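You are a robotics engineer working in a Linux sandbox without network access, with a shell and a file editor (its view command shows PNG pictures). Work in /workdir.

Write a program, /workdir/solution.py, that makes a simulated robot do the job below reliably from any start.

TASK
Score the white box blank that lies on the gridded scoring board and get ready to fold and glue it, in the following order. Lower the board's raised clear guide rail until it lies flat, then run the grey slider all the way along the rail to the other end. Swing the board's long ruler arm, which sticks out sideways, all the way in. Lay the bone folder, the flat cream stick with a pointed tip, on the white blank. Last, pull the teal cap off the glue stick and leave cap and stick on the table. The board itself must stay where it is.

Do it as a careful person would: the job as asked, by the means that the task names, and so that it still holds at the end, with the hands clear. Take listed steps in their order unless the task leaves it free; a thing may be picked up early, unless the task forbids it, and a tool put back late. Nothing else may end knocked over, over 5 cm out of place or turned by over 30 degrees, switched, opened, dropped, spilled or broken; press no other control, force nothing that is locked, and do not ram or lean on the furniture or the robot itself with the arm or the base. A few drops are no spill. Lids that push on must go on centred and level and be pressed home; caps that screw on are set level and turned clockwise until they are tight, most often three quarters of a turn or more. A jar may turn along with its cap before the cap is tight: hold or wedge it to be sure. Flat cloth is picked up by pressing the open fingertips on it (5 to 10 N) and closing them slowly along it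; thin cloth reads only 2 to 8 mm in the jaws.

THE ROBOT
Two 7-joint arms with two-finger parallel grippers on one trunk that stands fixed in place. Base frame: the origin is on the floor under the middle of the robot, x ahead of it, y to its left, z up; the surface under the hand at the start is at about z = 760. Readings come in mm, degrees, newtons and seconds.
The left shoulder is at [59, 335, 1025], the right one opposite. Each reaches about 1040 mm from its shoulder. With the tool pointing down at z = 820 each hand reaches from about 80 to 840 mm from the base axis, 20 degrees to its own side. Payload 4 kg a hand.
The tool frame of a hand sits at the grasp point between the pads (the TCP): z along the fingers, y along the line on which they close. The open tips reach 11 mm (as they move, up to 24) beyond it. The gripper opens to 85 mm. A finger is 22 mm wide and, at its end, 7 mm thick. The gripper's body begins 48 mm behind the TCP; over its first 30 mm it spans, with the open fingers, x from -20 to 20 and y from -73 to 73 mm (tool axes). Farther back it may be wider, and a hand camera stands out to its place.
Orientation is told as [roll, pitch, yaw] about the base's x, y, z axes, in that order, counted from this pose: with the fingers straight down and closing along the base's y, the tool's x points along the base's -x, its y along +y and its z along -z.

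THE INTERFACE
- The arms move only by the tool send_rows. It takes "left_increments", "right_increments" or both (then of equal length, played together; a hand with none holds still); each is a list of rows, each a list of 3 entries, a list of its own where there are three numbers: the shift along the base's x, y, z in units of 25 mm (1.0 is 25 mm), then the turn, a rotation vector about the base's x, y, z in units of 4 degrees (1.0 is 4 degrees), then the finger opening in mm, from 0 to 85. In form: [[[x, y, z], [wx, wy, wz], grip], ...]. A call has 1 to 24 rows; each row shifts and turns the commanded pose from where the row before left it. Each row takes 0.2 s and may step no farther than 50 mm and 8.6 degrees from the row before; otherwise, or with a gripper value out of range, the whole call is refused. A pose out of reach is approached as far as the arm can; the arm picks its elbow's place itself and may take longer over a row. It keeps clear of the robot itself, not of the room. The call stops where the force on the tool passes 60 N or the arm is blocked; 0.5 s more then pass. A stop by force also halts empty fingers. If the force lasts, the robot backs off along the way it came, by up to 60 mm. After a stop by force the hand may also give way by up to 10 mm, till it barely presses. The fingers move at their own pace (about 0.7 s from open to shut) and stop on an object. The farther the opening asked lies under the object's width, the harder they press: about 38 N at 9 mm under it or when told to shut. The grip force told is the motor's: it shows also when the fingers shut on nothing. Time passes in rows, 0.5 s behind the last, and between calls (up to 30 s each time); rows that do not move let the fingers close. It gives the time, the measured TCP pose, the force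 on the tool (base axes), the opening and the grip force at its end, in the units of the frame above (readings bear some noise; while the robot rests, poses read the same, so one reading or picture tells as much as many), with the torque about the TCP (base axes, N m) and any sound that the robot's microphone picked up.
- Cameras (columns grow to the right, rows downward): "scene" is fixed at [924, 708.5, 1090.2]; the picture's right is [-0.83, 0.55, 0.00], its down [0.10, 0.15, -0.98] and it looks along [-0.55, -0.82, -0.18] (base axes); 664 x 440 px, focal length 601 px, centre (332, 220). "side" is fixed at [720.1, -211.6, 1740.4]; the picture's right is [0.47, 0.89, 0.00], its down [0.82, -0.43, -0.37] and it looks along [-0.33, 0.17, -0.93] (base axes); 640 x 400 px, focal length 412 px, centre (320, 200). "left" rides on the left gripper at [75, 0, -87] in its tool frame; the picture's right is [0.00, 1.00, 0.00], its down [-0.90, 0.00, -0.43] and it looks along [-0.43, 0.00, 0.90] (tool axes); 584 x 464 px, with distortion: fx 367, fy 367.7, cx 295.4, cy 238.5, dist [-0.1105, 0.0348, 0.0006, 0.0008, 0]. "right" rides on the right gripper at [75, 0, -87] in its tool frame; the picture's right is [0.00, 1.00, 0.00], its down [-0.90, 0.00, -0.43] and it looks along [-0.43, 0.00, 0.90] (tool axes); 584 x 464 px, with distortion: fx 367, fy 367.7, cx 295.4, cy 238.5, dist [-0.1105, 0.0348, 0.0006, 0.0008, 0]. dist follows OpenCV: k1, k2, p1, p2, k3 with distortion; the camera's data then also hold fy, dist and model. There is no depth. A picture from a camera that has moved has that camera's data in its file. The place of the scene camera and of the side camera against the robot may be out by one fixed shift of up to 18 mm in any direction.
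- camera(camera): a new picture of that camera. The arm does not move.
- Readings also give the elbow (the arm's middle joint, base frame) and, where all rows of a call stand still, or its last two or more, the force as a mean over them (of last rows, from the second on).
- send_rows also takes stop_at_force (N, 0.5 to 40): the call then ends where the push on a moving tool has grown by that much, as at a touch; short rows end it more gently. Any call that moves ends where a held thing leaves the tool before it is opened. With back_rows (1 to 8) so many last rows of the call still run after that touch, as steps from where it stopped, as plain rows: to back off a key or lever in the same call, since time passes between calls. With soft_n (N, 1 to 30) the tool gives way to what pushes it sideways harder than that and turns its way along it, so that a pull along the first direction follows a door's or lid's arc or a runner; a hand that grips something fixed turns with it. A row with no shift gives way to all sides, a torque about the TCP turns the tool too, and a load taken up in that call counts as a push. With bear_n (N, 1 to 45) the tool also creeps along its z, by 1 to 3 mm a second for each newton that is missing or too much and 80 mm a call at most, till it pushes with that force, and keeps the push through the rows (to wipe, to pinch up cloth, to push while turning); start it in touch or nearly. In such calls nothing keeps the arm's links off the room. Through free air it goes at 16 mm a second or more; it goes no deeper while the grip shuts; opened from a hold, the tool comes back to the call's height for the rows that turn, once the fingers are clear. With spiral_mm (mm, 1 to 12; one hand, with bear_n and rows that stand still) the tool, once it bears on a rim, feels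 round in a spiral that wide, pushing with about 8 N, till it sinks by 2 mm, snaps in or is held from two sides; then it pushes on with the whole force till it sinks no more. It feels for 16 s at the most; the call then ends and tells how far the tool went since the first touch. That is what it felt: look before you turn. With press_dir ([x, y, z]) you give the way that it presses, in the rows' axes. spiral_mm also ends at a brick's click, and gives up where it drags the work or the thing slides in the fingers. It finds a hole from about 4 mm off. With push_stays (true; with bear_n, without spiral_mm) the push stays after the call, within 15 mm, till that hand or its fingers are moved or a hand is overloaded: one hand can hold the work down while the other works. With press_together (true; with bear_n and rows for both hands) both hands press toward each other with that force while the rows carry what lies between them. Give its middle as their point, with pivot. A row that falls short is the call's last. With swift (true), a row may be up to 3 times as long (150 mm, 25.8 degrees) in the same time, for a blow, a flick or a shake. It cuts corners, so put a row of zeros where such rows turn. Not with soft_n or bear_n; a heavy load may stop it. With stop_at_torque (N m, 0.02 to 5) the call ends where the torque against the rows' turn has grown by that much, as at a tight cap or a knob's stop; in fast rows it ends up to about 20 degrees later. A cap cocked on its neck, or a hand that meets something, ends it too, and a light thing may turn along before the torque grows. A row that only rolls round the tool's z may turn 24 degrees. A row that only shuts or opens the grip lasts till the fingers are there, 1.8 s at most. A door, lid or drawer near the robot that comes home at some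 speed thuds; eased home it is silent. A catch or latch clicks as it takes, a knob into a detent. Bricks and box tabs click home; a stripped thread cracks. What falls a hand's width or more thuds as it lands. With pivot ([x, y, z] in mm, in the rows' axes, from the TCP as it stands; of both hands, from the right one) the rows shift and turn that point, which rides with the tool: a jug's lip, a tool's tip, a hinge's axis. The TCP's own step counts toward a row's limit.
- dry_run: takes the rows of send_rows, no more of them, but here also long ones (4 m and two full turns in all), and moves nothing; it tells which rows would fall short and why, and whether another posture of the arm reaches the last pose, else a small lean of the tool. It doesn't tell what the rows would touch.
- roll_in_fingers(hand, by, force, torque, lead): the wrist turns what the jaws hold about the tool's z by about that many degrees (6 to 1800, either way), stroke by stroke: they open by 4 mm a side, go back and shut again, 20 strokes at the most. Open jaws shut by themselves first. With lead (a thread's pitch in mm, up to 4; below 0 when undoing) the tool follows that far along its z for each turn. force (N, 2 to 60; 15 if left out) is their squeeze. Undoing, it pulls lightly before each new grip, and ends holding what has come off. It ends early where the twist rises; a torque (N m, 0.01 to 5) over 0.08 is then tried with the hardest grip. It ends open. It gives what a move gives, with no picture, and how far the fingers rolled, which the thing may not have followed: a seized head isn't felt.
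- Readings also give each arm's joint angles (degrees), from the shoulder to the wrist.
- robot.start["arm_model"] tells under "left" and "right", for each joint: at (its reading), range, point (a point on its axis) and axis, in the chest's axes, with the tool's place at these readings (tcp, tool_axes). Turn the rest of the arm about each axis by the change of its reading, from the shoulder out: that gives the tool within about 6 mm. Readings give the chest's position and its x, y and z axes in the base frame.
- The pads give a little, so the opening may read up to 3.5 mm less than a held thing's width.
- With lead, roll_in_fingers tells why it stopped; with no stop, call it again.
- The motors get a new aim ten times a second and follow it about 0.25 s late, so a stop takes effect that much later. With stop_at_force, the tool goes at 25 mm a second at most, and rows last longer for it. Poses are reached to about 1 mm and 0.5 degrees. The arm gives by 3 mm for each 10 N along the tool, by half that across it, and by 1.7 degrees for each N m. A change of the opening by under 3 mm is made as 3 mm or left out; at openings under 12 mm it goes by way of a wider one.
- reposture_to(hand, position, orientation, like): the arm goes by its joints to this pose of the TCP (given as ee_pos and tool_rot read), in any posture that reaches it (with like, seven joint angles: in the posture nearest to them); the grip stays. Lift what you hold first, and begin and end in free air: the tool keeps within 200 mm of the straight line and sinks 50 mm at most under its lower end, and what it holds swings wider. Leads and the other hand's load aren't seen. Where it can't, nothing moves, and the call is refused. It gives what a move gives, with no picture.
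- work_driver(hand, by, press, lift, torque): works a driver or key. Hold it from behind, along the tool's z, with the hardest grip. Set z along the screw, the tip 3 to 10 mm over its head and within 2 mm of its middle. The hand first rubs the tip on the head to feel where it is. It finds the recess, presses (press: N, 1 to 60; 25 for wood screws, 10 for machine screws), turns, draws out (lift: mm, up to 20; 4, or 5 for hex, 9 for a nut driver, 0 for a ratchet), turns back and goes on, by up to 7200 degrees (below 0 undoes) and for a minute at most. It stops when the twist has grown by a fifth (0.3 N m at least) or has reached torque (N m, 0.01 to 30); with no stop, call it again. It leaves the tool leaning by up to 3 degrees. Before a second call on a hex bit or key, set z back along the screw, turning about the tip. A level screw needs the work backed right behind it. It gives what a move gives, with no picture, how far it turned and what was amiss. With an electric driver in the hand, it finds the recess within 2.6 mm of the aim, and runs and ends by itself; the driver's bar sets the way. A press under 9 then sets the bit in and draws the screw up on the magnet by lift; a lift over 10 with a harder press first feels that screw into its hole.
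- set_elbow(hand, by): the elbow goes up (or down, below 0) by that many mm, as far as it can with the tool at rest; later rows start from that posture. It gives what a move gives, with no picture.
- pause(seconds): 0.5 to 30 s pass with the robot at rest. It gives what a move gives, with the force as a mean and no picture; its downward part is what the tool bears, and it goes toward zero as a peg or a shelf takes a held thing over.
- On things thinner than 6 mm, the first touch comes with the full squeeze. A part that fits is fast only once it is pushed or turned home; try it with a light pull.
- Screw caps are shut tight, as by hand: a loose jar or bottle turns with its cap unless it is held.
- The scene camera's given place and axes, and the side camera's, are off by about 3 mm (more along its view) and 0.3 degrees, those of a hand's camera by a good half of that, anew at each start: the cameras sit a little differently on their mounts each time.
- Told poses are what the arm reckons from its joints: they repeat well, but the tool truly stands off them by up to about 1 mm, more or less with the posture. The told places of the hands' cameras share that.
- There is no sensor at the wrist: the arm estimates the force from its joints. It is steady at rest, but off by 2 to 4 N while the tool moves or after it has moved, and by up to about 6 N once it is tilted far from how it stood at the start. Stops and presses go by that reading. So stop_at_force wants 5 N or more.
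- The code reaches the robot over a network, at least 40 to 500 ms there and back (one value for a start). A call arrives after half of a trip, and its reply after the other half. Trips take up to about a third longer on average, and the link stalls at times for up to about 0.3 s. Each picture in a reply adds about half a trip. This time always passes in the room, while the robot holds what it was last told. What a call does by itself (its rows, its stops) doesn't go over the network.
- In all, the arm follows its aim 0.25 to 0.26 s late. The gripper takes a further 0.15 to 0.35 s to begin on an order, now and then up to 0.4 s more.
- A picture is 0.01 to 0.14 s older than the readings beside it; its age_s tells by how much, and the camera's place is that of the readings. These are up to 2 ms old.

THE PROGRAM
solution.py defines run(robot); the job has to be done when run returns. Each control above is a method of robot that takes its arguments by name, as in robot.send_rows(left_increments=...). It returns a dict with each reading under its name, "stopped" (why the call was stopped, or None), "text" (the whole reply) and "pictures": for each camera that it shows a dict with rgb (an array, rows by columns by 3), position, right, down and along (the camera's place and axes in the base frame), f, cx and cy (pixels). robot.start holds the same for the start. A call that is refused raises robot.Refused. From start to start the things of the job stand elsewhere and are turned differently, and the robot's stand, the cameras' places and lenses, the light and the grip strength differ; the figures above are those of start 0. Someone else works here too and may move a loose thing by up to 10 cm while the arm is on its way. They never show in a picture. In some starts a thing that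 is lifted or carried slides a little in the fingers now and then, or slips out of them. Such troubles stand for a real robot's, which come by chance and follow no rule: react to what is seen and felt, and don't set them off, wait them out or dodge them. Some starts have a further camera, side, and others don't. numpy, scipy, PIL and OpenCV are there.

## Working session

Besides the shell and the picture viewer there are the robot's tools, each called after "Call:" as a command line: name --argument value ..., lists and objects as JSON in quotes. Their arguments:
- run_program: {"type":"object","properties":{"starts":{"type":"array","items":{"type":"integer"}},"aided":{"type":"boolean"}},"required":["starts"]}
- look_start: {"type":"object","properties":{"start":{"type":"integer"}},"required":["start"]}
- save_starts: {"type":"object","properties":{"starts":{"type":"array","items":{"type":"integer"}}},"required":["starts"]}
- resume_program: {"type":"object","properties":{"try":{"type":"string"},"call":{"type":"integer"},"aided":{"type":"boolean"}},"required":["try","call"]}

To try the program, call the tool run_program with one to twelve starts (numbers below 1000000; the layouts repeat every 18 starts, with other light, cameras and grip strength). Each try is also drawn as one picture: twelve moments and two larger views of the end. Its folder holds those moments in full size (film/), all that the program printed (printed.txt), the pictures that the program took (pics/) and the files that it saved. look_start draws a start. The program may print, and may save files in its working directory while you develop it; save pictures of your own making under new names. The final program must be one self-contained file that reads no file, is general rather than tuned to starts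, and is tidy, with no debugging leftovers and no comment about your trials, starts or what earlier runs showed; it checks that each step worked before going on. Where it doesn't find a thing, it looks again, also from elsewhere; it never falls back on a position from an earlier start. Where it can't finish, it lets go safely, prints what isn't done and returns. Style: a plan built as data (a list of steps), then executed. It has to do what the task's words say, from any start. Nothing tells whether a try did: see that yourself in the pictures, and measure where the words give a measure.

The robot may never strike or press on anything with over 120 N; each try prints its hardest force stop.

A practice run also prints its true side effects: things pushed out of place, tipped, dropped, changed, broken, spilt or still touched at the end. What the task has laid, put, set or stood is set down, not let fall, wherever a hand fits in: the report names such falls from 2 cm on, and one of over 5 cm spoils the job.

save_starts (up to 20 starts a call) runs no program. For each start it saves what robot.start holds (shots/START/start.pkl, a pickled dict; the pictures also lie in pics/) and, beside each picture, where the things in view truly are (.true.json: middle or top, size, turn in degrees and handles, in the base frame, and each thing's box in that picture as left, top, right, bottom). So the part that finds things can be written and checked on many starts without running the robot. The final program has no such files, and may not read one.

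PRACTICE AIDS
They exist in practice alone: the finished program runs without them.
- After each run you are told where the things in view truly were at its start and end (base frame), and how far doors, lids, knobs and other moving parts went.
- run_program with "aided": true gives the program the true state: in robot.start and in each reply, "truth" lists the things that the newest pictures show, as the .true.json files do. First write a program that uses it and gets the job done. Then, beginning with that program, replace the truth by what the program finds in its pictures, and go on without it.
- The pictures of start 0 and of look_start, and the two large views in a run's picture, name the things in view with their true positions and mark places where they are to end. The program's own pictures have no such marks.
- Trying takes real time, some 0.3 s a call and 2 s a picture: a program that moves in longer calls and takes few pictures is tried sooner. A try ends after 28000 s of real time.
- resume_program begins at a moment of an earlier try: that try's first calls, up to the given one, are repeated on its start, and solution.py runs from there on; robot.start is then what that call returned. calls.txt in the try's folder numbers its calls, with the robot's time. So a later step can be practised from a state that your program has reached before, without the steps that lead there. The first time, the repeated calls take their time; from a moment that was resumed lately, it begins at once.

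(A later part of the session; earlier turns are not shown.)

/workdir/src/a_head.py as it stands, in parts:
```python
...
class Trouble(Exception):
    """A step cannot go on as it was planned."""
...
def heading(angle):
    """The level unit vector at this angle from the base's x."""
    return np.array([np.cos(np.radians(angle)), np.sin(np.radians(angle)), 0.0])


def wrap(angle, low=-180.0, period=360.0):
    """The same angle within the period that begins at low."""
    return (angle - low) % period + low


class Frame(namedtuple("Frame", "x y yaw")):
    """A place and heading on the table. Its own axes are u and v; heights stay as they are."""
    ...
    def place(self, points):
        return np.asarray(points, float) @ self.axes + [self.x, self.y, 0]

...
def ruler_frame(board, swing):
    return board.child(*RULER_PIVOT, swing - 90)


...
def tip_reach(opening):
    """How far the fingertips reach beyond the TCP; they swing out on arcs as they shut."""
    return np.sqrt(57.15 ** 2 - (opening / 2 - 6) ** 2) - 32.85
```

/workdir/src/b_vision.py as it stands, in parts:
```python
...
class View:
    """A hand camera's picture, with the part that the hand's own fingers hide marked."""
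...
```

View /workdir/v/m.png

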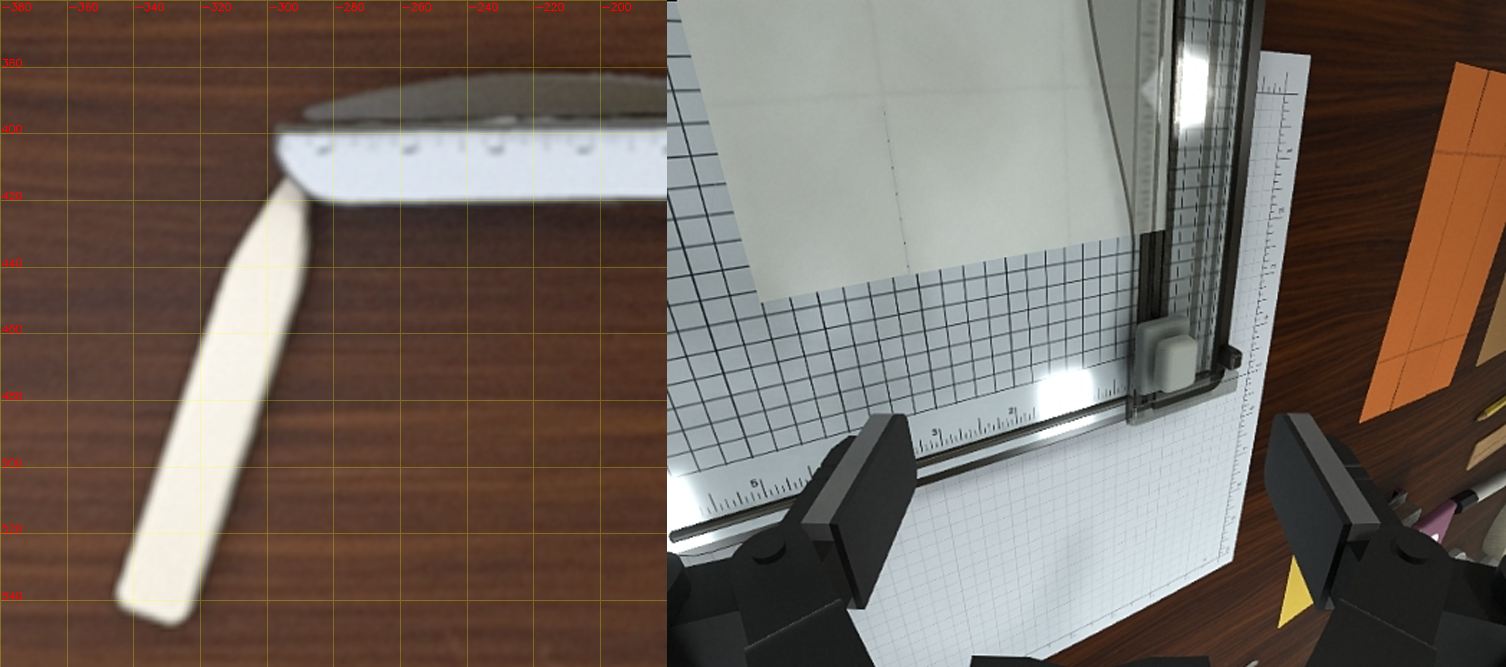

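```bash
cd /workdir && cat > src/c_motion.py <<'E'
# ---------------------------------------------------------------- motion

OPEN, SHUT = 85.0, 0.0
CLEAR_HEIGHT = TABLE + 150      # a hand this high passes over everything on the table
FINGERS_DOWN = np.diag([-1.0, 1.0, -1.0])


class Pose(namedtuple("Pose", "position yaw lean", defaults=[0.0])):
    """A TCP's place, the heading of the hand, and how far its fingers lean that way from straight down."""

    @property
    def rotation(self):
        return Rotation.from_euler("yz", [-self.lean, self.yaw], degrees=True).as_matrix() @ FINGERS_DOWN

    def shifted(self, offset):
        return self._replace(position=self.position + offset)

    def raised(self, rise):
        return self.shifted(np.array([0, 0, rise]))

    def at_height(self, z):
        return self.raised(z - self.position[2])

    def withdrawn(self, length):
        return self.shifted(-length * self.rotation[:, 2])

    def way_to(self, goal, step):
        """The poses, one for each row, on the straight way to the goal."""
        turn = np.hypot(goal.yaw - self.yaw, goal.lean - self.lean)
        count = int(max(np.linalg.norm(goal.position - self.position) / step, turn / 7)) + 1
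        return [Pose(*(a + (b - a) * i / count for a, b in zip(self, goal))) for i in range(1, count + 1)]


class Hand:
    """One arm with its gripper and camera. Every move starts from the pose that was last read."""

    def __init__(self, robot, side):
        self.robot, self.side, self.reply = robot, side, robot.start
        outward = 1 if side == "left" else -1
        self.shoulder = np.array([59.0, 335.0 * outward, 1025.0])
        self.lowest_yaw = 120 * outward - 180       # a full turn from here lies between the wrist's stops
        self.rest = Pose(np.array([420.0, 430.0 * outward, 1020.0]), 90.0 * outward)
        self.grip = OPEN

    def reading(self, name):
        return np.array(self.reply[f"{self.side}_{name}"], float)

    @property
    def opening(self):
        return float(self.reading("opening"))

    @property
    def rotation(self):
        return Rotation.from_euler("xyz", self.reading("tool_rot"), degrees=True).as_matrix() @ FINGERS_DOWN

    @property
    def pose(self):
        _, closing, fingers = self.rotation.T
        yaw = wrap(np.degrees(np.arctan2(-closing[0], closing[1])), self.lowest_yaw)
        return Pose(self.reading("ee_pos"), yaw, np.degrees(np.arctan2(fingers @ heading(yaw), -fingers[2])))

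    def bearing(self, point):
        """The heading from the shoulder to a point."""
        return np.degrees(np.arctan2(point[1] - self.shoulder[1], point[0] - self.shoulder[0]))

    def holds(self, width):
        return self.grip < width - 5 and abs(self.opening - width) < 4

    def rows(self, way):
        rows, position, rotation = [], self.reading("ee_pos"), self.rotation
        for pose in way:
            turn = Rotation.from_matrix(pose.rotation @ rotation.T).as_rotvec(degrees=True)
            rows.append([((pose.position - position) / 25).tolist(), (turn / 4).tolist(), float(self.grip)])
            position, rotation = pose.position, pose.rotation
        return rows

    def send(self, rows, **options):
        self.reply = self.robot.send_rows(**{f"{self.side}_increments": rows}, **options)
        return self.reply["stopped"]

    def follow(self, goals, step, **options):
        """Go through the goals in rows no longer than step. Tells why it stopped early, if it did."""
        way = []
        for goal in goals:
            way += (way[-1] if way else self.pose).way_to(goal, step)
        for first in range(0, len(way), 24):
            part = way[first:first + 24]
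            stopped = self.send(self.rows(part), **options)
            if stopped:
                return stopped
            if np.linalg.norm(self.pose.position - part[-1].position) > 6 or abs(self.pose.yaw - part[-1].yaw) > 5:
                return "the pose is out of reach"
        return None

    def move(self, *goals, step=35.0, **options):
        stopped = self.follow(goals, step, **options)
        if stopped:
            raise Trouble(f"the {self.side} hand did not get there: {stopped}")

    def creep(self, *goals):
        """Move slowly, close to things, and give up at an unexpected touch."""
        self.move(*goals, step=5.0, stop_at_force=9)

    def way_over(self, goal):
        """The corners of a way to the goal that passes over everything on the table."""
        return [pose.at_height(max(pose.position[2], CLEAR_HEIGHT)) for pose in (self.pose, goal)] + [goal]

    def travel(self, goal, grip):
        self.move(self.way_over(goal)[0])
        self.grip = grip
        self.move(*self.way_over(goal)[1:])

    def touch_down(self, expected):
        """Sink until the hand, or what it holds, rests on something; the TCP should then be this high."""
        for _ in range(2):
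            if not self.follow([self.pose.at_height(expected - 7)], 1.5, stop_at_force=5):
                raise Trouble(f"the {self.side} hand felt nothing under it")
            if self.pose.position[2] < expected + 3:
                break
        return self.pose.position[2]

    def set_grip(self, opening):
        self.grip = opening
        self.send([[[0, 0, 0], [0, 0, 0], float(opening)]])

    def look(self):
        picture = self.robot.camera(camera=self.side)["pictures"][self.side]
        return View(picture, self.reading("ee_pos"), self.rotation, self.opening)
E
cat > dev/trace.py <<'E'


# ================================================================ DEV TRACE
_send, _look = Hand.send, Hand.look
def _tsend(self, rows, **o):
    r = _send(self, rows, **o); p = self.pose
    print(f"  [{self.reply['time_s']:.1f}] {self.side} n={len(rows)} {o or ''} -> {np.round(p.position,1).tolist()} yaw {p.yaw:.1f} lean {p.lean:.1f} op {self.opening} F {self.reading('wrist_force').tolist()} J7 {self.reading('joint angles')[6]}", (r or '')[:150], [l for l in self.reply['text'].split('\n') if 'sound' in l or 'short' in l])
    return r
_count = [0]
_truth = {}
def _tlook(self):
    import pickle
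    reply = self.robot.camera(camera=self.side); picture = reply["pictures"][self.side]
    _count[0] += 1
    t = reply.get('truth') or []
    t = t['things'] if isinstance(t, dict) else t
    _truth.clear(); _truth.update({x['name']: x for x in t})
    args = (picture, self.reading("ee_pos"), self.rotation, self.opening)
    pickle.dump((args, dict(_truth)), open(f"view{_count[0]:02d}.pkl", "wb"))
    print(f"  view{_count[0]:02d} {self.side}", *[f"| {n}: {x['centre']} {x.get('now', x.get('yaw', ''))}" for n, x in _truth.items() if n in ('scoring board', 'scoring slider', 'swing-out ruler', 'bone folder', 'glue stick', 'glue stick cap', 'clear guide rail', 'scoring button')])
    return View(*args)
Hand.send, Hand.look = _tsend, _tlook
E
cat > dev/e6.py <<'E'

def run(robot):
    L, R = Hand(robot, 'left'), Hand(robot, 'right'); B = Frame(550, 0, 0)
    A = np.array
    R.travel(R.rest, OPEN)
    L.travel(Pose(A([550., -25, 1060]), 90), OPEN); L.look()
    d = robot.dry_run(left_increments=[[[12, 0, 0], [0, 0, 0], 85]]); print({k: v for k, v in d.items() if k != 'pictures'})
    d = robot.dry_run(left_increments=[[[1, 0, 0], [0, 0, 0], 85]]); print({k: v for k, v in d.items() if k != 'pictures'})
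    print(L.follow([Pose(A([850., -25, 1000]), 90)], 35)); print(L.reply['text'][:600])
    L.move(Pose(A([600., 100, 950]), 0))
    def on_tab(t, r=53):
        a = np.radians(t); return Pose(B.place([23, 116 - r*np.cos(a) + 3*np.sin(a) + 7, 784 + r*np.sin(a) + 3*np.cos(a) + 24]), 0)
    L.travel(on_tab(104).raised(20), SHUT); L.creep(*[on_tab(t) for t in range(104, 7, -4)])
    print(L.touch_down(807)); L.move(L.pose.raised(30))
    def corner(u, z, v=77.5):
        p = Pose(B.place([u, v, z]), 0, 20); return p.shifted(-p.rotation @ [11, 0, 24])
    off = corner(0, 0).position[2]
    for u, v in ((100, 77.5), (177, 77.5), (170, 77.5), (-100, 77.5)):
        L.move(corner(u, 815, v)); L.move(corner(u, 794, v), step=10)
        L.follow([corner(u, 778, v)], 1.0, stop_at_force=5); print('corner touch', u, v, L.pose.position[2] - off); L.move(L.pose.raised(25))
    L.travel(Pose(A([600., 30, 940]), 90), OPEN); L.look()
    L.travel(L.rest, OPEN)
    def pushing(s, back=0, z=769.5):
        f = ruler_frame(B, s); return Pose(f.place([115, -31.2 - back, z + tip_reach(0)]), f.yaw)
    for back in (-9, -30):
        R.travel(pushing(0, back, 790), SHUT); R.follow([pushing(0, back, 764)], 1.0, stop_at_force=5); print('ruler touch', back, R.pose.position[2] - tip_reach(0)); R.move(R.pose.raised(25))
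    R.move(pushing(0, 10, 795)); R.creep(pushing(0, 10))
    for a, b in ((0, 15), (15, 30), (30, 60), (60, 85)):
        R.creep(*[pushing(s) for s in np.arange(a, b + .1, 2.5)]); R.look()
    R.move(pushing(85, 8)); R.travel(Pose(A([500., -150, 960]), -90), OPEN); R.look()
E
cat > build.sh <<'E'
#!/bin/bash
# usage: build.sh [extra files...]   (no args: the final program)
cd /workdir
python3 - "$@" <<'P'
import sys,glob
parts=sorted(glob.glob('src/*.py'))
s="\n\n".join(open(p).read().rstrip("\n")+"\n" for p in parts)
for e in sys.argv[1:]: s+=open(e).read()
open('solution.py','w').write(s)
P
python3 -m py_compile solution.py && wc -l solution.py
E
chmod +x build.sh && ./build.sh dev/trace.py dev/e6.py
```

```text
578 solution.py
```

Call:
run_program --starts '[0]' --aided true

```text
start 0: the program ran to its end; ended at 122 s after 59 calls; force stops 0; side effects: none; picture: runs/008_start0/film.png
truly, at the start (base frame, mm): clear guide rail middle [552.0, 115.0, 813.0], turned to 91.0 degrees (shut 0.0, open 92.0); scoring slider middle [708.0, 120.0, 823.0], slid to 0.0 (shut 0.0, open 305.0); swing-out ruler middle [404.0, -195.0, 773.0], turned to 0.0 degrees (shut 88.0, open 0.0); bone folder middle [494.0, -271.0, 763.0], turned -17.0 degrees; white box blank middle [560.0, 20.0, 779.0], its own corners [[451.0, 78.0, 779.0], [453.0, -43.0, 779.0], [669.0, -38.0, 779.0], [667.0, 82.0, 779.0]], 100% lying open; glue stick middle [485.0, 280.0, 801.0], turned -90.0 degrees; glue stick cap middle [485.0, 280.0, 839.0], turned -90.0 degrees; scoring board middle [550.0, 0.0, 774.0], turned -90.0 degrees; scoring button middle [708.0, 127.0, 822.0], slid to -0.0 (shut 0.0, open 2.0); grid sheet middle [748.0, -49.0, 760.0], its own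 corners [[608.0, 167.0, 760.0], [608.0, -265.0, 760.0], [888.0, -265.0, 760.0], [888.0, 167.0, 760.0]], 100% lying open
truly, at the end (base frame, mm): clear guide rail middle [552.0, 87.0, 783.0], turned to -0.0 degrees (shut 0.0, open 92.0); scoring slider middle [707.0, 78.0, 788.0], slid to 0.8 (shut 0.0, open 305.0); swing-out ruler middle [492.0, -118.0, 773.0], turned to 84.3 degrees (shut 88.0, open 0.0); bone folder middle [595.0, -179.0, 763.0], turned -86.0 degrees; white box blank middle [560.0, 20.0, 779.0], its own corners [[451.0, 78.0, 779.0], [453.0, -43.0, 779.0], [669.0, -38.0, 779.0], [667.0, 83.0, 779.0]], 100% lying open; glue stick middle [485.0, 280.0, 801.0], turned -90.0 degrees; glue stick cap middle [485.0, 280.0, 839.0], turned -90.0 degrees; scoring board middle [550.0, 0.0, 774.0], turned -90.0 degrees; grid sheet middle [748.0, -49.0, 760.0], its own corners [[608.0, 167.0, 760.0], [608.0, -265.0, 760.0], [888.0, -265.0, 760.0], [888.0, 167.0, 760.0]], 100% lying open; scoring button middle [707.0, 78.0, 795.0], slid to -0.0 (shut 0.0, open 2.0); folded paper slip middle [767.0, -351.0, 769.0], its own corners [[724.0, -332.0, 762.0], [759.0, -398.0, 762.0], [761.0, -397.0, 763.0], [726.0, -331.0, 763.0]], 52% lying open; folded scrap paper middle [763.0, -362.0, 763.0], its own corners [[704.0, -339.0, 760.0], [756.0, -425.0, 760.0], [756.0, -424.0, 761.0], [705.0, -339.0, 761.0]], 51% lying open; paper offcut middle [755.0, -371.0, 760.0], its own corners [[691.0, -366.0, 760.0], [729.0, -430.0, 760.0], [819.0, -376.0, 760.0], [781.0, -312.0, 760.0]], 100% lying open; scored card base middle [710.0, 495.0, 760.0], its own corners [[600.0, 561.0, 761.0], [605.0, 421.0, 761.0], [820.0, 429.0, 761.0], [816.0, 568.0, 761.0]], 100% lying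 open; orange box blank middle [715.0, 335.0, 760.0], its own corners [[610.0, 401.0, 761.0], [604.0, 280.0, 761.0], [820.0, 269.0, 761.0], [826.0, 389.0, 761.0]], 100% lying open; pulpboard coaster middle [635.0, -490.0, 761.0], turned -88.0 degrees
truly, parts that move: clear guide rail turns from 0 (shut) to 92 (open) degrees: 91 at the start, -0 to 91 on the way, -0 at the end; scoring slider slides from 0 (shut) to 305 (open) mm: 0 at the start, 0 to 0.8 on the way, 0.8 at the end; swing-out ruler turns from 88 (shut) to 0 (open) degrees: 0 at the start, 0 to 84.3 on the way, 84.3 at the end; scoring button slides from 0 (shut) to 2 (open) mm: -0 at the start, -0 to -0 on the way, -0 at the end; punch lever turns from 0 (shut) to 8 (open) degrees: -0 at the start, -0 to -0 on the way, -0 at the end
: [426.0, -193.0, 773.0] 14.5 | bone folder: [496.0, -267.0, 763.0] -20.0 | glue stick: [485.0, 280.0, 801.0] -90.0 | glue stick cap: [485.0, 280.0, 839.0] -90.0 | scoring board: [550.0, 0.0, 774.0] -90.0
  [101.7] right n=13 {'stop_at_force': 9} -> [435.6, -222.9, 792.7] yaw -59.8 lean -0.1 op 0.0 F [-0.2, 0.6, -0.5] J7 76.7  []
  view04 right | clear guide rail: [552.0, 87.0, 783.0] -0.0 | scoring slider: [707.0, 78.0, 788.0] 0.8 | swing-out ruler: [447.0, -185.0, 773.0] 29.6 | bone folder: [511.0, -248.0, 763.0] -41.0 | glue stick: [485.0, 280.0, 801.0] -90.0 | glue stick cap: [485.0, 280.0, 839.0] -90.0 | scoring board: [550.0, 0.0, 774.0] -90.0 | scoring button: [707.0, 78.0, 795.0] -0.0
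  [107.8] right n=24 {'stop_at_force': 9} -> [487.2, -194.6, 794.4] yaw -31.5 lean 0.0 op 0.0 F [0.5, -0.3, -1.0] J7 99.5  []
  [109.0] right n=1 {'stop_at_force': 9} -> [489.3, -192.9, 792.9] yaw -29.7 lean 0.0 op 0.0 F [0.1, 0.2, 0.4] J7 100.9  []
  view05 right | clear guide rail: [552.0, 87.0, 783.0] -0.0 | scoring slider: [707.0, 78.0, 788.0] 0.8 | swing-out ruler: [480.0, -154.0, 773.0] 59.3 | bone folder: [571.0, -191.0, 763.0] -61.0 | glue stick: [485.0, 280.0, 801.0] -90.0 | scoring board: [550.0, 0.0, 774.0] -90.0 | glue stick cap: [485.0, 280.0, 839.0] -90.0 | scoring button: [707.0, 78.0, 795.0] -0.0
  [114.5] right n=21 {'stop_at_force': 9} -> [516.5, -149.2, 793.4] yaw -5.1 lean -0.1 op 0.0 F [1.0, 0.6, 0.3] J7 120.0  []
  view06 right | clear guide rail: [552.0, 87.0, 783.0] -0.0 | scoring slider: [707.0, 78.0, 788.0] 0.8 | swing-out ruler: [492.0, -118.0, 773.0] 84.3 | bone folder: [595.0, -179.0, 763.0] -86.0 | glue stick: [485.0, 280.0, 801.0] -90.0 | scoring board: [550.0, 0.0, 774.0] -90.0 | glue stick cap: [485.0, 280.0, 839.0] -90.0 | scoring button: [707.0, 78.0, 795.0] -0.0
  [116.1] right n=1  -> [516.0, -156.6, 794.1] yaw -5.1 lean 0.2 op 0.0 F [0.3, 0.2, -0.3] J7 120.5  []
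  [117.9] right n=4  -> [516.3, -157.4, 910.2] yaw -5.2 lean 0.1 op 0.0 F [1.3, 0.7, -1.2] J7 127.2  []
  [121.6] right n=14  -> [499.6, -149.0, 959.6] yaw -90.0 lean 0.1 op 84.7 F [2.0, 0.4, 0.5] J7 54.8  []
  view07 right | clear guide rail: [552.0, 87.0, 783.0] -0.0 | scoring slider: [707.0, 78.0, 788.0] 0.8 | swing-out ruler: [492.0, -118.0, 773.0] 84.3 | bone folder: [595.0, -179.0, 763.0] -86.0 | glue stick: [485.0, 280.0, 801.0] -90.0 | glue stick cap: [485.0, 280.0, 839.0] -90.0 | scoring board: [550.0, 0.0, 774.0] -90.0 | scoring button: [707.0, 78.0, 795.0] -0.0
```

```bash
cd /workdir && cut -c1-330 runs/008_start0/printed.txt | head -90
```

```text
  [1.5] right n=1  -> [435.0, -148.4, 1048.0] yaw 0.0 lean 0.0 op 85.3 F [-0.1, 0.0, 0.0] J7 140.8  []
  [5.1] right n=14  -> [419.1, -430.5, 1020.0] yaw -89.9 lean 0.0 op 85.3 F [0.5, -0.1, 0.6] J7 102.1  []
  [6.2] left n=1  -> [428.7, 166.1, 1103.7] yaw 0.0 lean 0.0 op 85.3 F [-0.5, 1.1, -0.1] J7 143.4  []
  [9.8] left n=14  -> [549.6, -25.0, 1058.8] yaw 90.1 lean -0.1 op 85.3 F [-2.3, 0.5, -2.7] J7 47.7  []
  view01 left | clear guide rail: [552.0, 115.0, 813.0] 91.0 | scoring slider: [708.0, 120.0, 823.0] 0.0 | swing-out ruler: [404.0, -195.0, 773.0] 0.0 | bone folder: [494.0, -271.0, 763.0] -17.0 | glue stick: [485.0, 280.0, 801.0] -90.0 | scoring board: [550.0, 0.0, 774.0] -90.0 | scoring button: [708.0, 127.0, 822.0] -0.0 | glu
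{'stopped': None, 'text': 'left hand would fall short: row 1 (row 1: joint 4, 6 at its end (1 is at the shoulder); short by 246.0 mm and 0.0 degrees; no clear posture reaches the last pose from here)', 'left hand would fall short': 'row 1 (row 1: joint 4, 6 at its end (1 is at the shoulder); short by 246.0 mm and 0.0 degrees; no
{'stopped': None, 'text': 'every row is in reach', 'every row is in reach': '', 'truth': [{'name': 'clear guide rail', 'centre': [552.0, 115.0, 813.0], 'handles': [[573.0, 117.0, 847.0]], 'moves': 'turns', 'axis': [-1.0, 0.0, 0.0], 'pivot': [393.0, 116.0, 784.0], 'now': 91.0, 'shut_open': [0.0, 92.0]}, {'name': 'scoring slider',
  [12.6] left n=9  -> [612.1, -25.0, 1047.8] yaw 90.0 lean -0.0 op 85.3 F [-1.9, -0.4, -2.2] J7 56.6  ['left hand out of reach, approached as far as the arm can: row 2 (row 2: joint 4 at its end (1 is at the shoulder); short by 4.0 mm and 0.0 degrees)']
the pose is out of reach
time_s: 12.6
left_ee_pos: [612.1, -25.0, 1047.8]
left_tool_rot: [-0.3, 0.0, 90.0]
left_wrist_force: [-1.9, -0.4, -2.2]
left_ft_torque: [0.08, -0.18, 0.06]
left_opening: 85.3
left_finger_force: 0.2
left_joint angles: [32.2, 61.9, -18.4, 3.7, 18.1, 114.4, 56.6]
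left_elbow: [376.0, 137.7, 1224.9]
left hand out of reach, approached as far as the arm can: row 2 (row 2: joint 4 at its end (1 is at the shoulder); short by 4.0 mm and 0.0 degrees)
right_ee_pos: [419.2, -430.3, 1020.2]
right_tool_rot: [0.3, -0.1, -89.8]
right_wrist_force: [-0.5, -0.2, -1.0]
right_ft_torque: [0.08, -0.06, -0.07]
right_op
  [16.2] left n=13  -> [600.1, 99.8, 949.7] yaw 0.2 lean 0.2 op 85.3 F [-0.7, -0.8, -1.1] J7 140.5  []
  [17.3] left n=1  -> [600.0, 99.8, 949.4] yaw 0.3 lean 0.2 op 85.3 F [-0.8, -0.8, -0.9] J7 140.4  []
  [19.2] left n=3  -> [573.6, 138.9, 879.3] yaw -0.4 lean 0.1 op 0.0 F [-1.5, 1.3, -0.1] J7 139.5  []
  [24.9] left n=24 {'stop_at_force': 9} -> [572.7, 78.0, 835.6] yaw 0.0 lean -0.1 op 0.0 F [-0.9, 0.2, -0.7] J7 133.2  []
  [26.7] left n=5 {'stop_at_force': 9} -> [572.6, 70.2, 817.9] yaw 0.0 lean -0.1 op 0.0 F [-1.8, -0.4, -0.6] J7 132.2  []
  [29.6] left n=12 {'stop_at_force': 5} -> [573.3, 70.9, 807.2] yaw 0.0 lean 0.0 op 0.0 F [-1.5, -1.3, 1.3] J7 131.9 stopped in row 10 (left hand): the force on the tool changed by as much as was asked; the commanded pose now lies on the row's line, as far along as t []
807.2
  [30.7] left n=1  -> [572.9, 71.0, 836.7] yaw 0.1 lean 0.0 op 0.0 F [-1.1, 0.8, -2.0] J7 132.7  []
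  [32.2] left n=3  -> [651.9, 76.1, 842.3] yaw -0.2 lean 19.6 op 0.0 F [-1.2, -0.3, -1.2] J7 122.8  []
  [33.7] left n=3  -> [652.4, 78.9, 819.4] yaw 0.2 lean 20.2 op 0.0 F [0.3, 0.1, -1.1] J7 119.9  []
  [37.5] left n=16 {'stop_at_force': 5} -> [652.6, 78.0, 809.5] yaw 0.2 lean 20.1 op 0.0 F [-0.3, 0.7, 0.7] J7 119.0 stopped in row 15 (left hand): the force on the tool changed by as much as was asked; the commanded pose now lies on the row's line, as far along as t []
corner touch 100 77.5 783.1851555245559
  [38.5] left n=1  -> [653.0, 78.1, 834.8] yaw 0.2 lean 20.2 op 0.0 F [-0.3, 1.7, -3.3] J7 121.0  []
  [39.9] left n=3  -> [728.7, 76.9, 841.2] yaw -0.2 lean 19.7 op 0.0 F [-0.6, 0.5, -2.2] J7 132.9  []
  [41.5] left n=3  -> [729.0, 78.3, 819.6] yaw -0.1 lean 20.1 op 0.0 F [-1.1, 0.0, -1.2] J7 131.1  []
  [44.6] left n=16 {'stop_at_force': 5} -> [729.2, 77.8, 813.3] yaw -0.1 lean 20.2 op 0.0 F [-2.0, -0.2, -0.3] J7 130.7 stopped in row 12 (left hand): the force on the tool changed by as much as was asked; the commanded pose now lies on the row's line, as far along as t []
corner touch 177 77.5 786.9851555245558
  [45.7] left n=1  -> [728.9, 77.6, 837.9] yaw -0.1 lean 20.0 op 0.0 F [-1.0, 0.8, -3.1] J7 132.2  []
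  [46.8] left n=1  -> [722.7, 77.4, 841.4] yaw 0.4 lean 19.8 op 0.0 F [-0.4, 1.9, -3.4] J7 131.3  []
  [48.2] left n=3  -> [721.2, 77.4, 820.1] yaw -0.1 lean 20.1 op 0.0 F [-1.0, 0.4, -1.4] J7 130.0  []
  [50.9] left n=16 {'stop_at_force': 5} -> [722.6, 77.3, 817.1] yaw -0.1 lean 20.3 op 0.0 F [-0.9, 0.3, -0.1] J7 129.9 stopped in row 9 (left hand): the force on the tool changed by as much as was asked; the commanded pose now lies on the row's line, as far along as th []
corner touch 170 77.5 790.7851555245559
  [52.1] left n=1  -> [722.5, 77.3, 841.3] yaw -0.1 lean 20.1 op 0.0 F [-0.1, -0.4, -0.3] J7 131.3  []
  [54.9] left n=8  -> [451.1, 78.0, 841.4] yaw -0.1 lean 20.1 op 0.0 F [-0.4, 1.5, -1.0] J7 91.8  []
  [56.3] left n=3  -> [452.9, 77.0, 820.7] yaw -0.0 lean 20.0 op 0.0 F [-0.9, 0.9, -1.1] J7 87.4  []
  [60.2] left n=17 {'stop_at_force': 5} -> [452.8, 77.0, 809.3] yaw -0.1 lean 20.0 op 0.0 F [-1.8, 0.9, -0.8] J7 84.6 stopped in row 15 (left hand): the force on the tool changed by as much as was asked; the commanded pose now lies on the row's line, as far along as t []
corner touch -100 77.5 782.9851555245558
  [61.2] left n=1  -> [452.9, 77.3, 834.3] yaw 0.0 lean 20.1 op 0.0 F [-0.6, 1.3, -2.1] J7 90.4  []
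  [62.7] left n=3  -> [452.8, 76.9, 909.9] yaw -0.1 lean 20.0 op 0.0 F [-1.1, 1.5, -2.3] J7 104.7  []
  [66.6] left n=15  -> [600.3, 30.0, 939.8] yaw 90.3 lean 0.1 op 85.3 F [-0.9, 0.7, 0.1] J7 55.2  []
  view02 left | clear guide rail: [552.0, 87.0, 783.0] -0.0 | scoring slider: [708.0, 77.0, 788.0] 0.8 | swing-out ruler: [404.0, -195.0, 773.0] -0.0 | bone folder: [494.0, -271.0, 763.0] -17.0 | glue stick: [485.0, 280.0, 801.0] -90.0 | scoring board: [550.0, 0.0, 774.0] -90.0 | scoring button: [708.0, 77.0, 795.0] -0.0 | glue 
  [68.2] left n=1  -> [600.2, 30.1, 939.9] yaw 90.2 lean 0.1 op 85.3 F [-1.0, 0.6, 0.0] J7 55.2  []
  [71.9] left n=14  -> [418.6, 430.4, 1020.2] yaw 90.2 lean 0.1 op 85.3 F [-1.7, 0.1, -0.3] J7 103.3  []
  [72.9] right n=1  -> [419.2, -430.2, 1020.1] yaw -89.8 lean 0.1 op 85.3 F [0.4, -0.8, -0.1] J7 102.1  []
  [76.0] right n=10  -> [382.4, -223.0, 813.9] yaw -90.0 lean -0.1 op 0.0 F [-0.6, -0.7, -0.9] J7 53.8  []
  [81.2] right n=24 {'stop_at_force': 5} -> [382.8, -222.7, 796.2] yaw -90.0 lean -0.1 op 0.0 F [-0.2, -0.5, 2.4] J7 52.1 stopped in row 22 (right hand): the force on the tool changed by as much as was asked; the commanded pose now lies on the row's line, as far along as  []
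ruler touch -9 772.2158333394427
  [82.2] right n=1  -> [382.9, -223.2, 821.1] yaw -90.0 lean 0.2 op 0.0 F [0.5, 0.1, 0.5] J7 53.4  []
  [83.7] right n=3  -> [382.6, -222.6, 909.7] yaw -90.0 lean -0.1 op 0.0 F [0.7, 0.2, -1.3] J7 61.4  []
  [85.3] right n=4  -> [403.8, -222.9, 813.8] yaw -90.0 lean -0.1 op 0.0 F [0.5, 1.0, -1.0] J7 54.8  []
  [89.4] right n=24 {'stop_at_force': 5} -> [404.2, -223.6, 802.0] yaw -90.0 lean 0.2 op 0.0 F [0.2, -0.6, 0.0] J7 53.2 stopped in row 16 (right hand): the force on the tool changed by as much as was asked; the commanded pose now lies on the row's line, as far along as  []
ruler touch -30 778.0158333394427
  [90.4] right n=1  -> [404.1, -223.8, 826.5] yaw -89.9 lean -0.1 op 0.0 F [-0.2, 0.5, -0.4] J7 55.6  []
  [91.7] right n=2  -> [363.2, -222.7, 818.5] yaw -89.9 lean 0.0 op 0.0 F [2.4, 0.2, 0.8] J7 52.0  []
  [93.7] right n=6 {'stop_at_force': 9} -> [363.8, -223.5, 793.5] yaw -90.4 lean 0.0 op 0.0 F [1.6, -0.6, 0.6] J7 49.5  []
  [97.6] right n=15 {'stop_at_force': 9} -> [404.7, -227.0, 793.7] yaw -75.0 lean 0.2 op 0.0 F [0.2, -0.5, -0.6] J7 63.2  []
  view03 right | clear guide rail: [552.0, 88.0, 783.0] -0.0 | scoring slider: [707.0, 78.0, 788.0] 0.8 | swing-out ruler: [426.0, -193.0, 773.0] 14.5 | bone folder: [496.0, -267.0, 763.0] -20.0 | glue stick: [485.0, 280.0, 801.0] -90.0 | glue stick cap: [485.0, 280.0, 839.0] -90.0 | scoring board: [550.0, 0.0, 774.0] -90.0
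  [101.7] right n=13 {'stop_at_force': 9} -> [435.6, -222.9, 792.7] yaw -59.8 lean -0.1 op 0.0 F [-0.2, 0.6, -0.5] J7 76.7  []
  view04 right | clear guide rail: [552.0, 87.0, 783.0] -0.0 | scoring slider: [707.0, 78.0, 788.0] 0.8 | swing-out ruler: [447.0, -185.0, 773.0] 29.6 | bone folder: [511.0, -248.0, 763.0] -41.0 | glue stick: [485.0, 280.0, 801.0] -90.0 | glue stick cap: [485.0, 280.0, 839.0] -90.0 | scoring board: [550.0, 0.0, 774.0] -90.0 | sc
  [107.8] right n=24 {'stop_at_force': 9} -> [487.2, -194.6, 794.4] yaw -31.5 lean 0.0 op 0.0 F [0.5, -0.3, -1.0] J7 99.5  []
  [109.0] right n=1 {'stop_at_force': 9} -> [489.3, -192.9, 792.9] yaw -29.7 lean 0.0 op 0.0 F [0.1, 0.2, 0.4] J7 100.9  []
  view05 right | clear guide rail: [552.0, 87.0, 783.0] -0.0 | scoring slider: [707.0, 78.0, 788.0] 0.8 | swing-out ruler: [480.0, -154.0, 773.0] 59.3 | bone folder: [571.0, -191.0, 763.0] -61.0 | glue stick: [485.0, 280.0, 801.0] -90.0 | scoring board: [550.0, 0.0, 774.0] -90.0 | glue stick cap: [485.0, 280.0, 839.0] -90.0 | sc
  [114.5] right n=21 {'stop_at_force': 9} -> [516.5, -149.2, 793.4] yaw -5.1 lean -0.1 op 0.0 F [1.0, 0.6, 0.3] J7 120.0  []
  view06 right | clear guide rail: [552.0, 87.0, 783.0] -0.0 | scoring slider: [707.0, 78.0, 788.0] 0.8 | swing-out ruler: [492.0, -118.0, 773.0] 84.3 | bone folder: [595.0, -179.0, 763.0] -86.0 | glue stick: [485.0, 280.0, 801.0] -90.0 | scoring board: [550.0, 0.0, 774.0] -90.0 | glue stick cap: [485.0, 280.0, 839.0] -90.0 | sc
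  [116.1] right n=1  -> [516.0, -156.6, 794.1] yaw -5.1 lean 0.2 op 0.0 F [0.3, 0.2, -0.3] J7 120.5  []
  [117.9] right n=4  -> [516.3, -157.4, 910.2] yaw -5.2 lean 0.1 op 0.0 F [1.3, 0.7, -1.2] J7 127.2  []
  [121.6] right n=14  -> [499.6, -149.0, 959.6] yaw -90.0 lean 0.1 op 84.7 F [2.0, 0.4, 0.5] J7 54.8  []
  view07 right | clear guide rail: [552.0, 87.0, 783.0] -0.0 | scoring slider: [707.0, 78.0, 788.0] 0.8 | swing-out ruler: [492.0, -118.0, 773.0] 84.3 | bone folder: [595.0, -179.0, 763.0] -86.0 | glue stick: [485.0, 280.0, 801.0] -90.0 | glue stick cap: [485.0, 280.0, 839.0] -90.0 | scoring board: [550.0, 0.0, 774.0] -90.0 | sc
```

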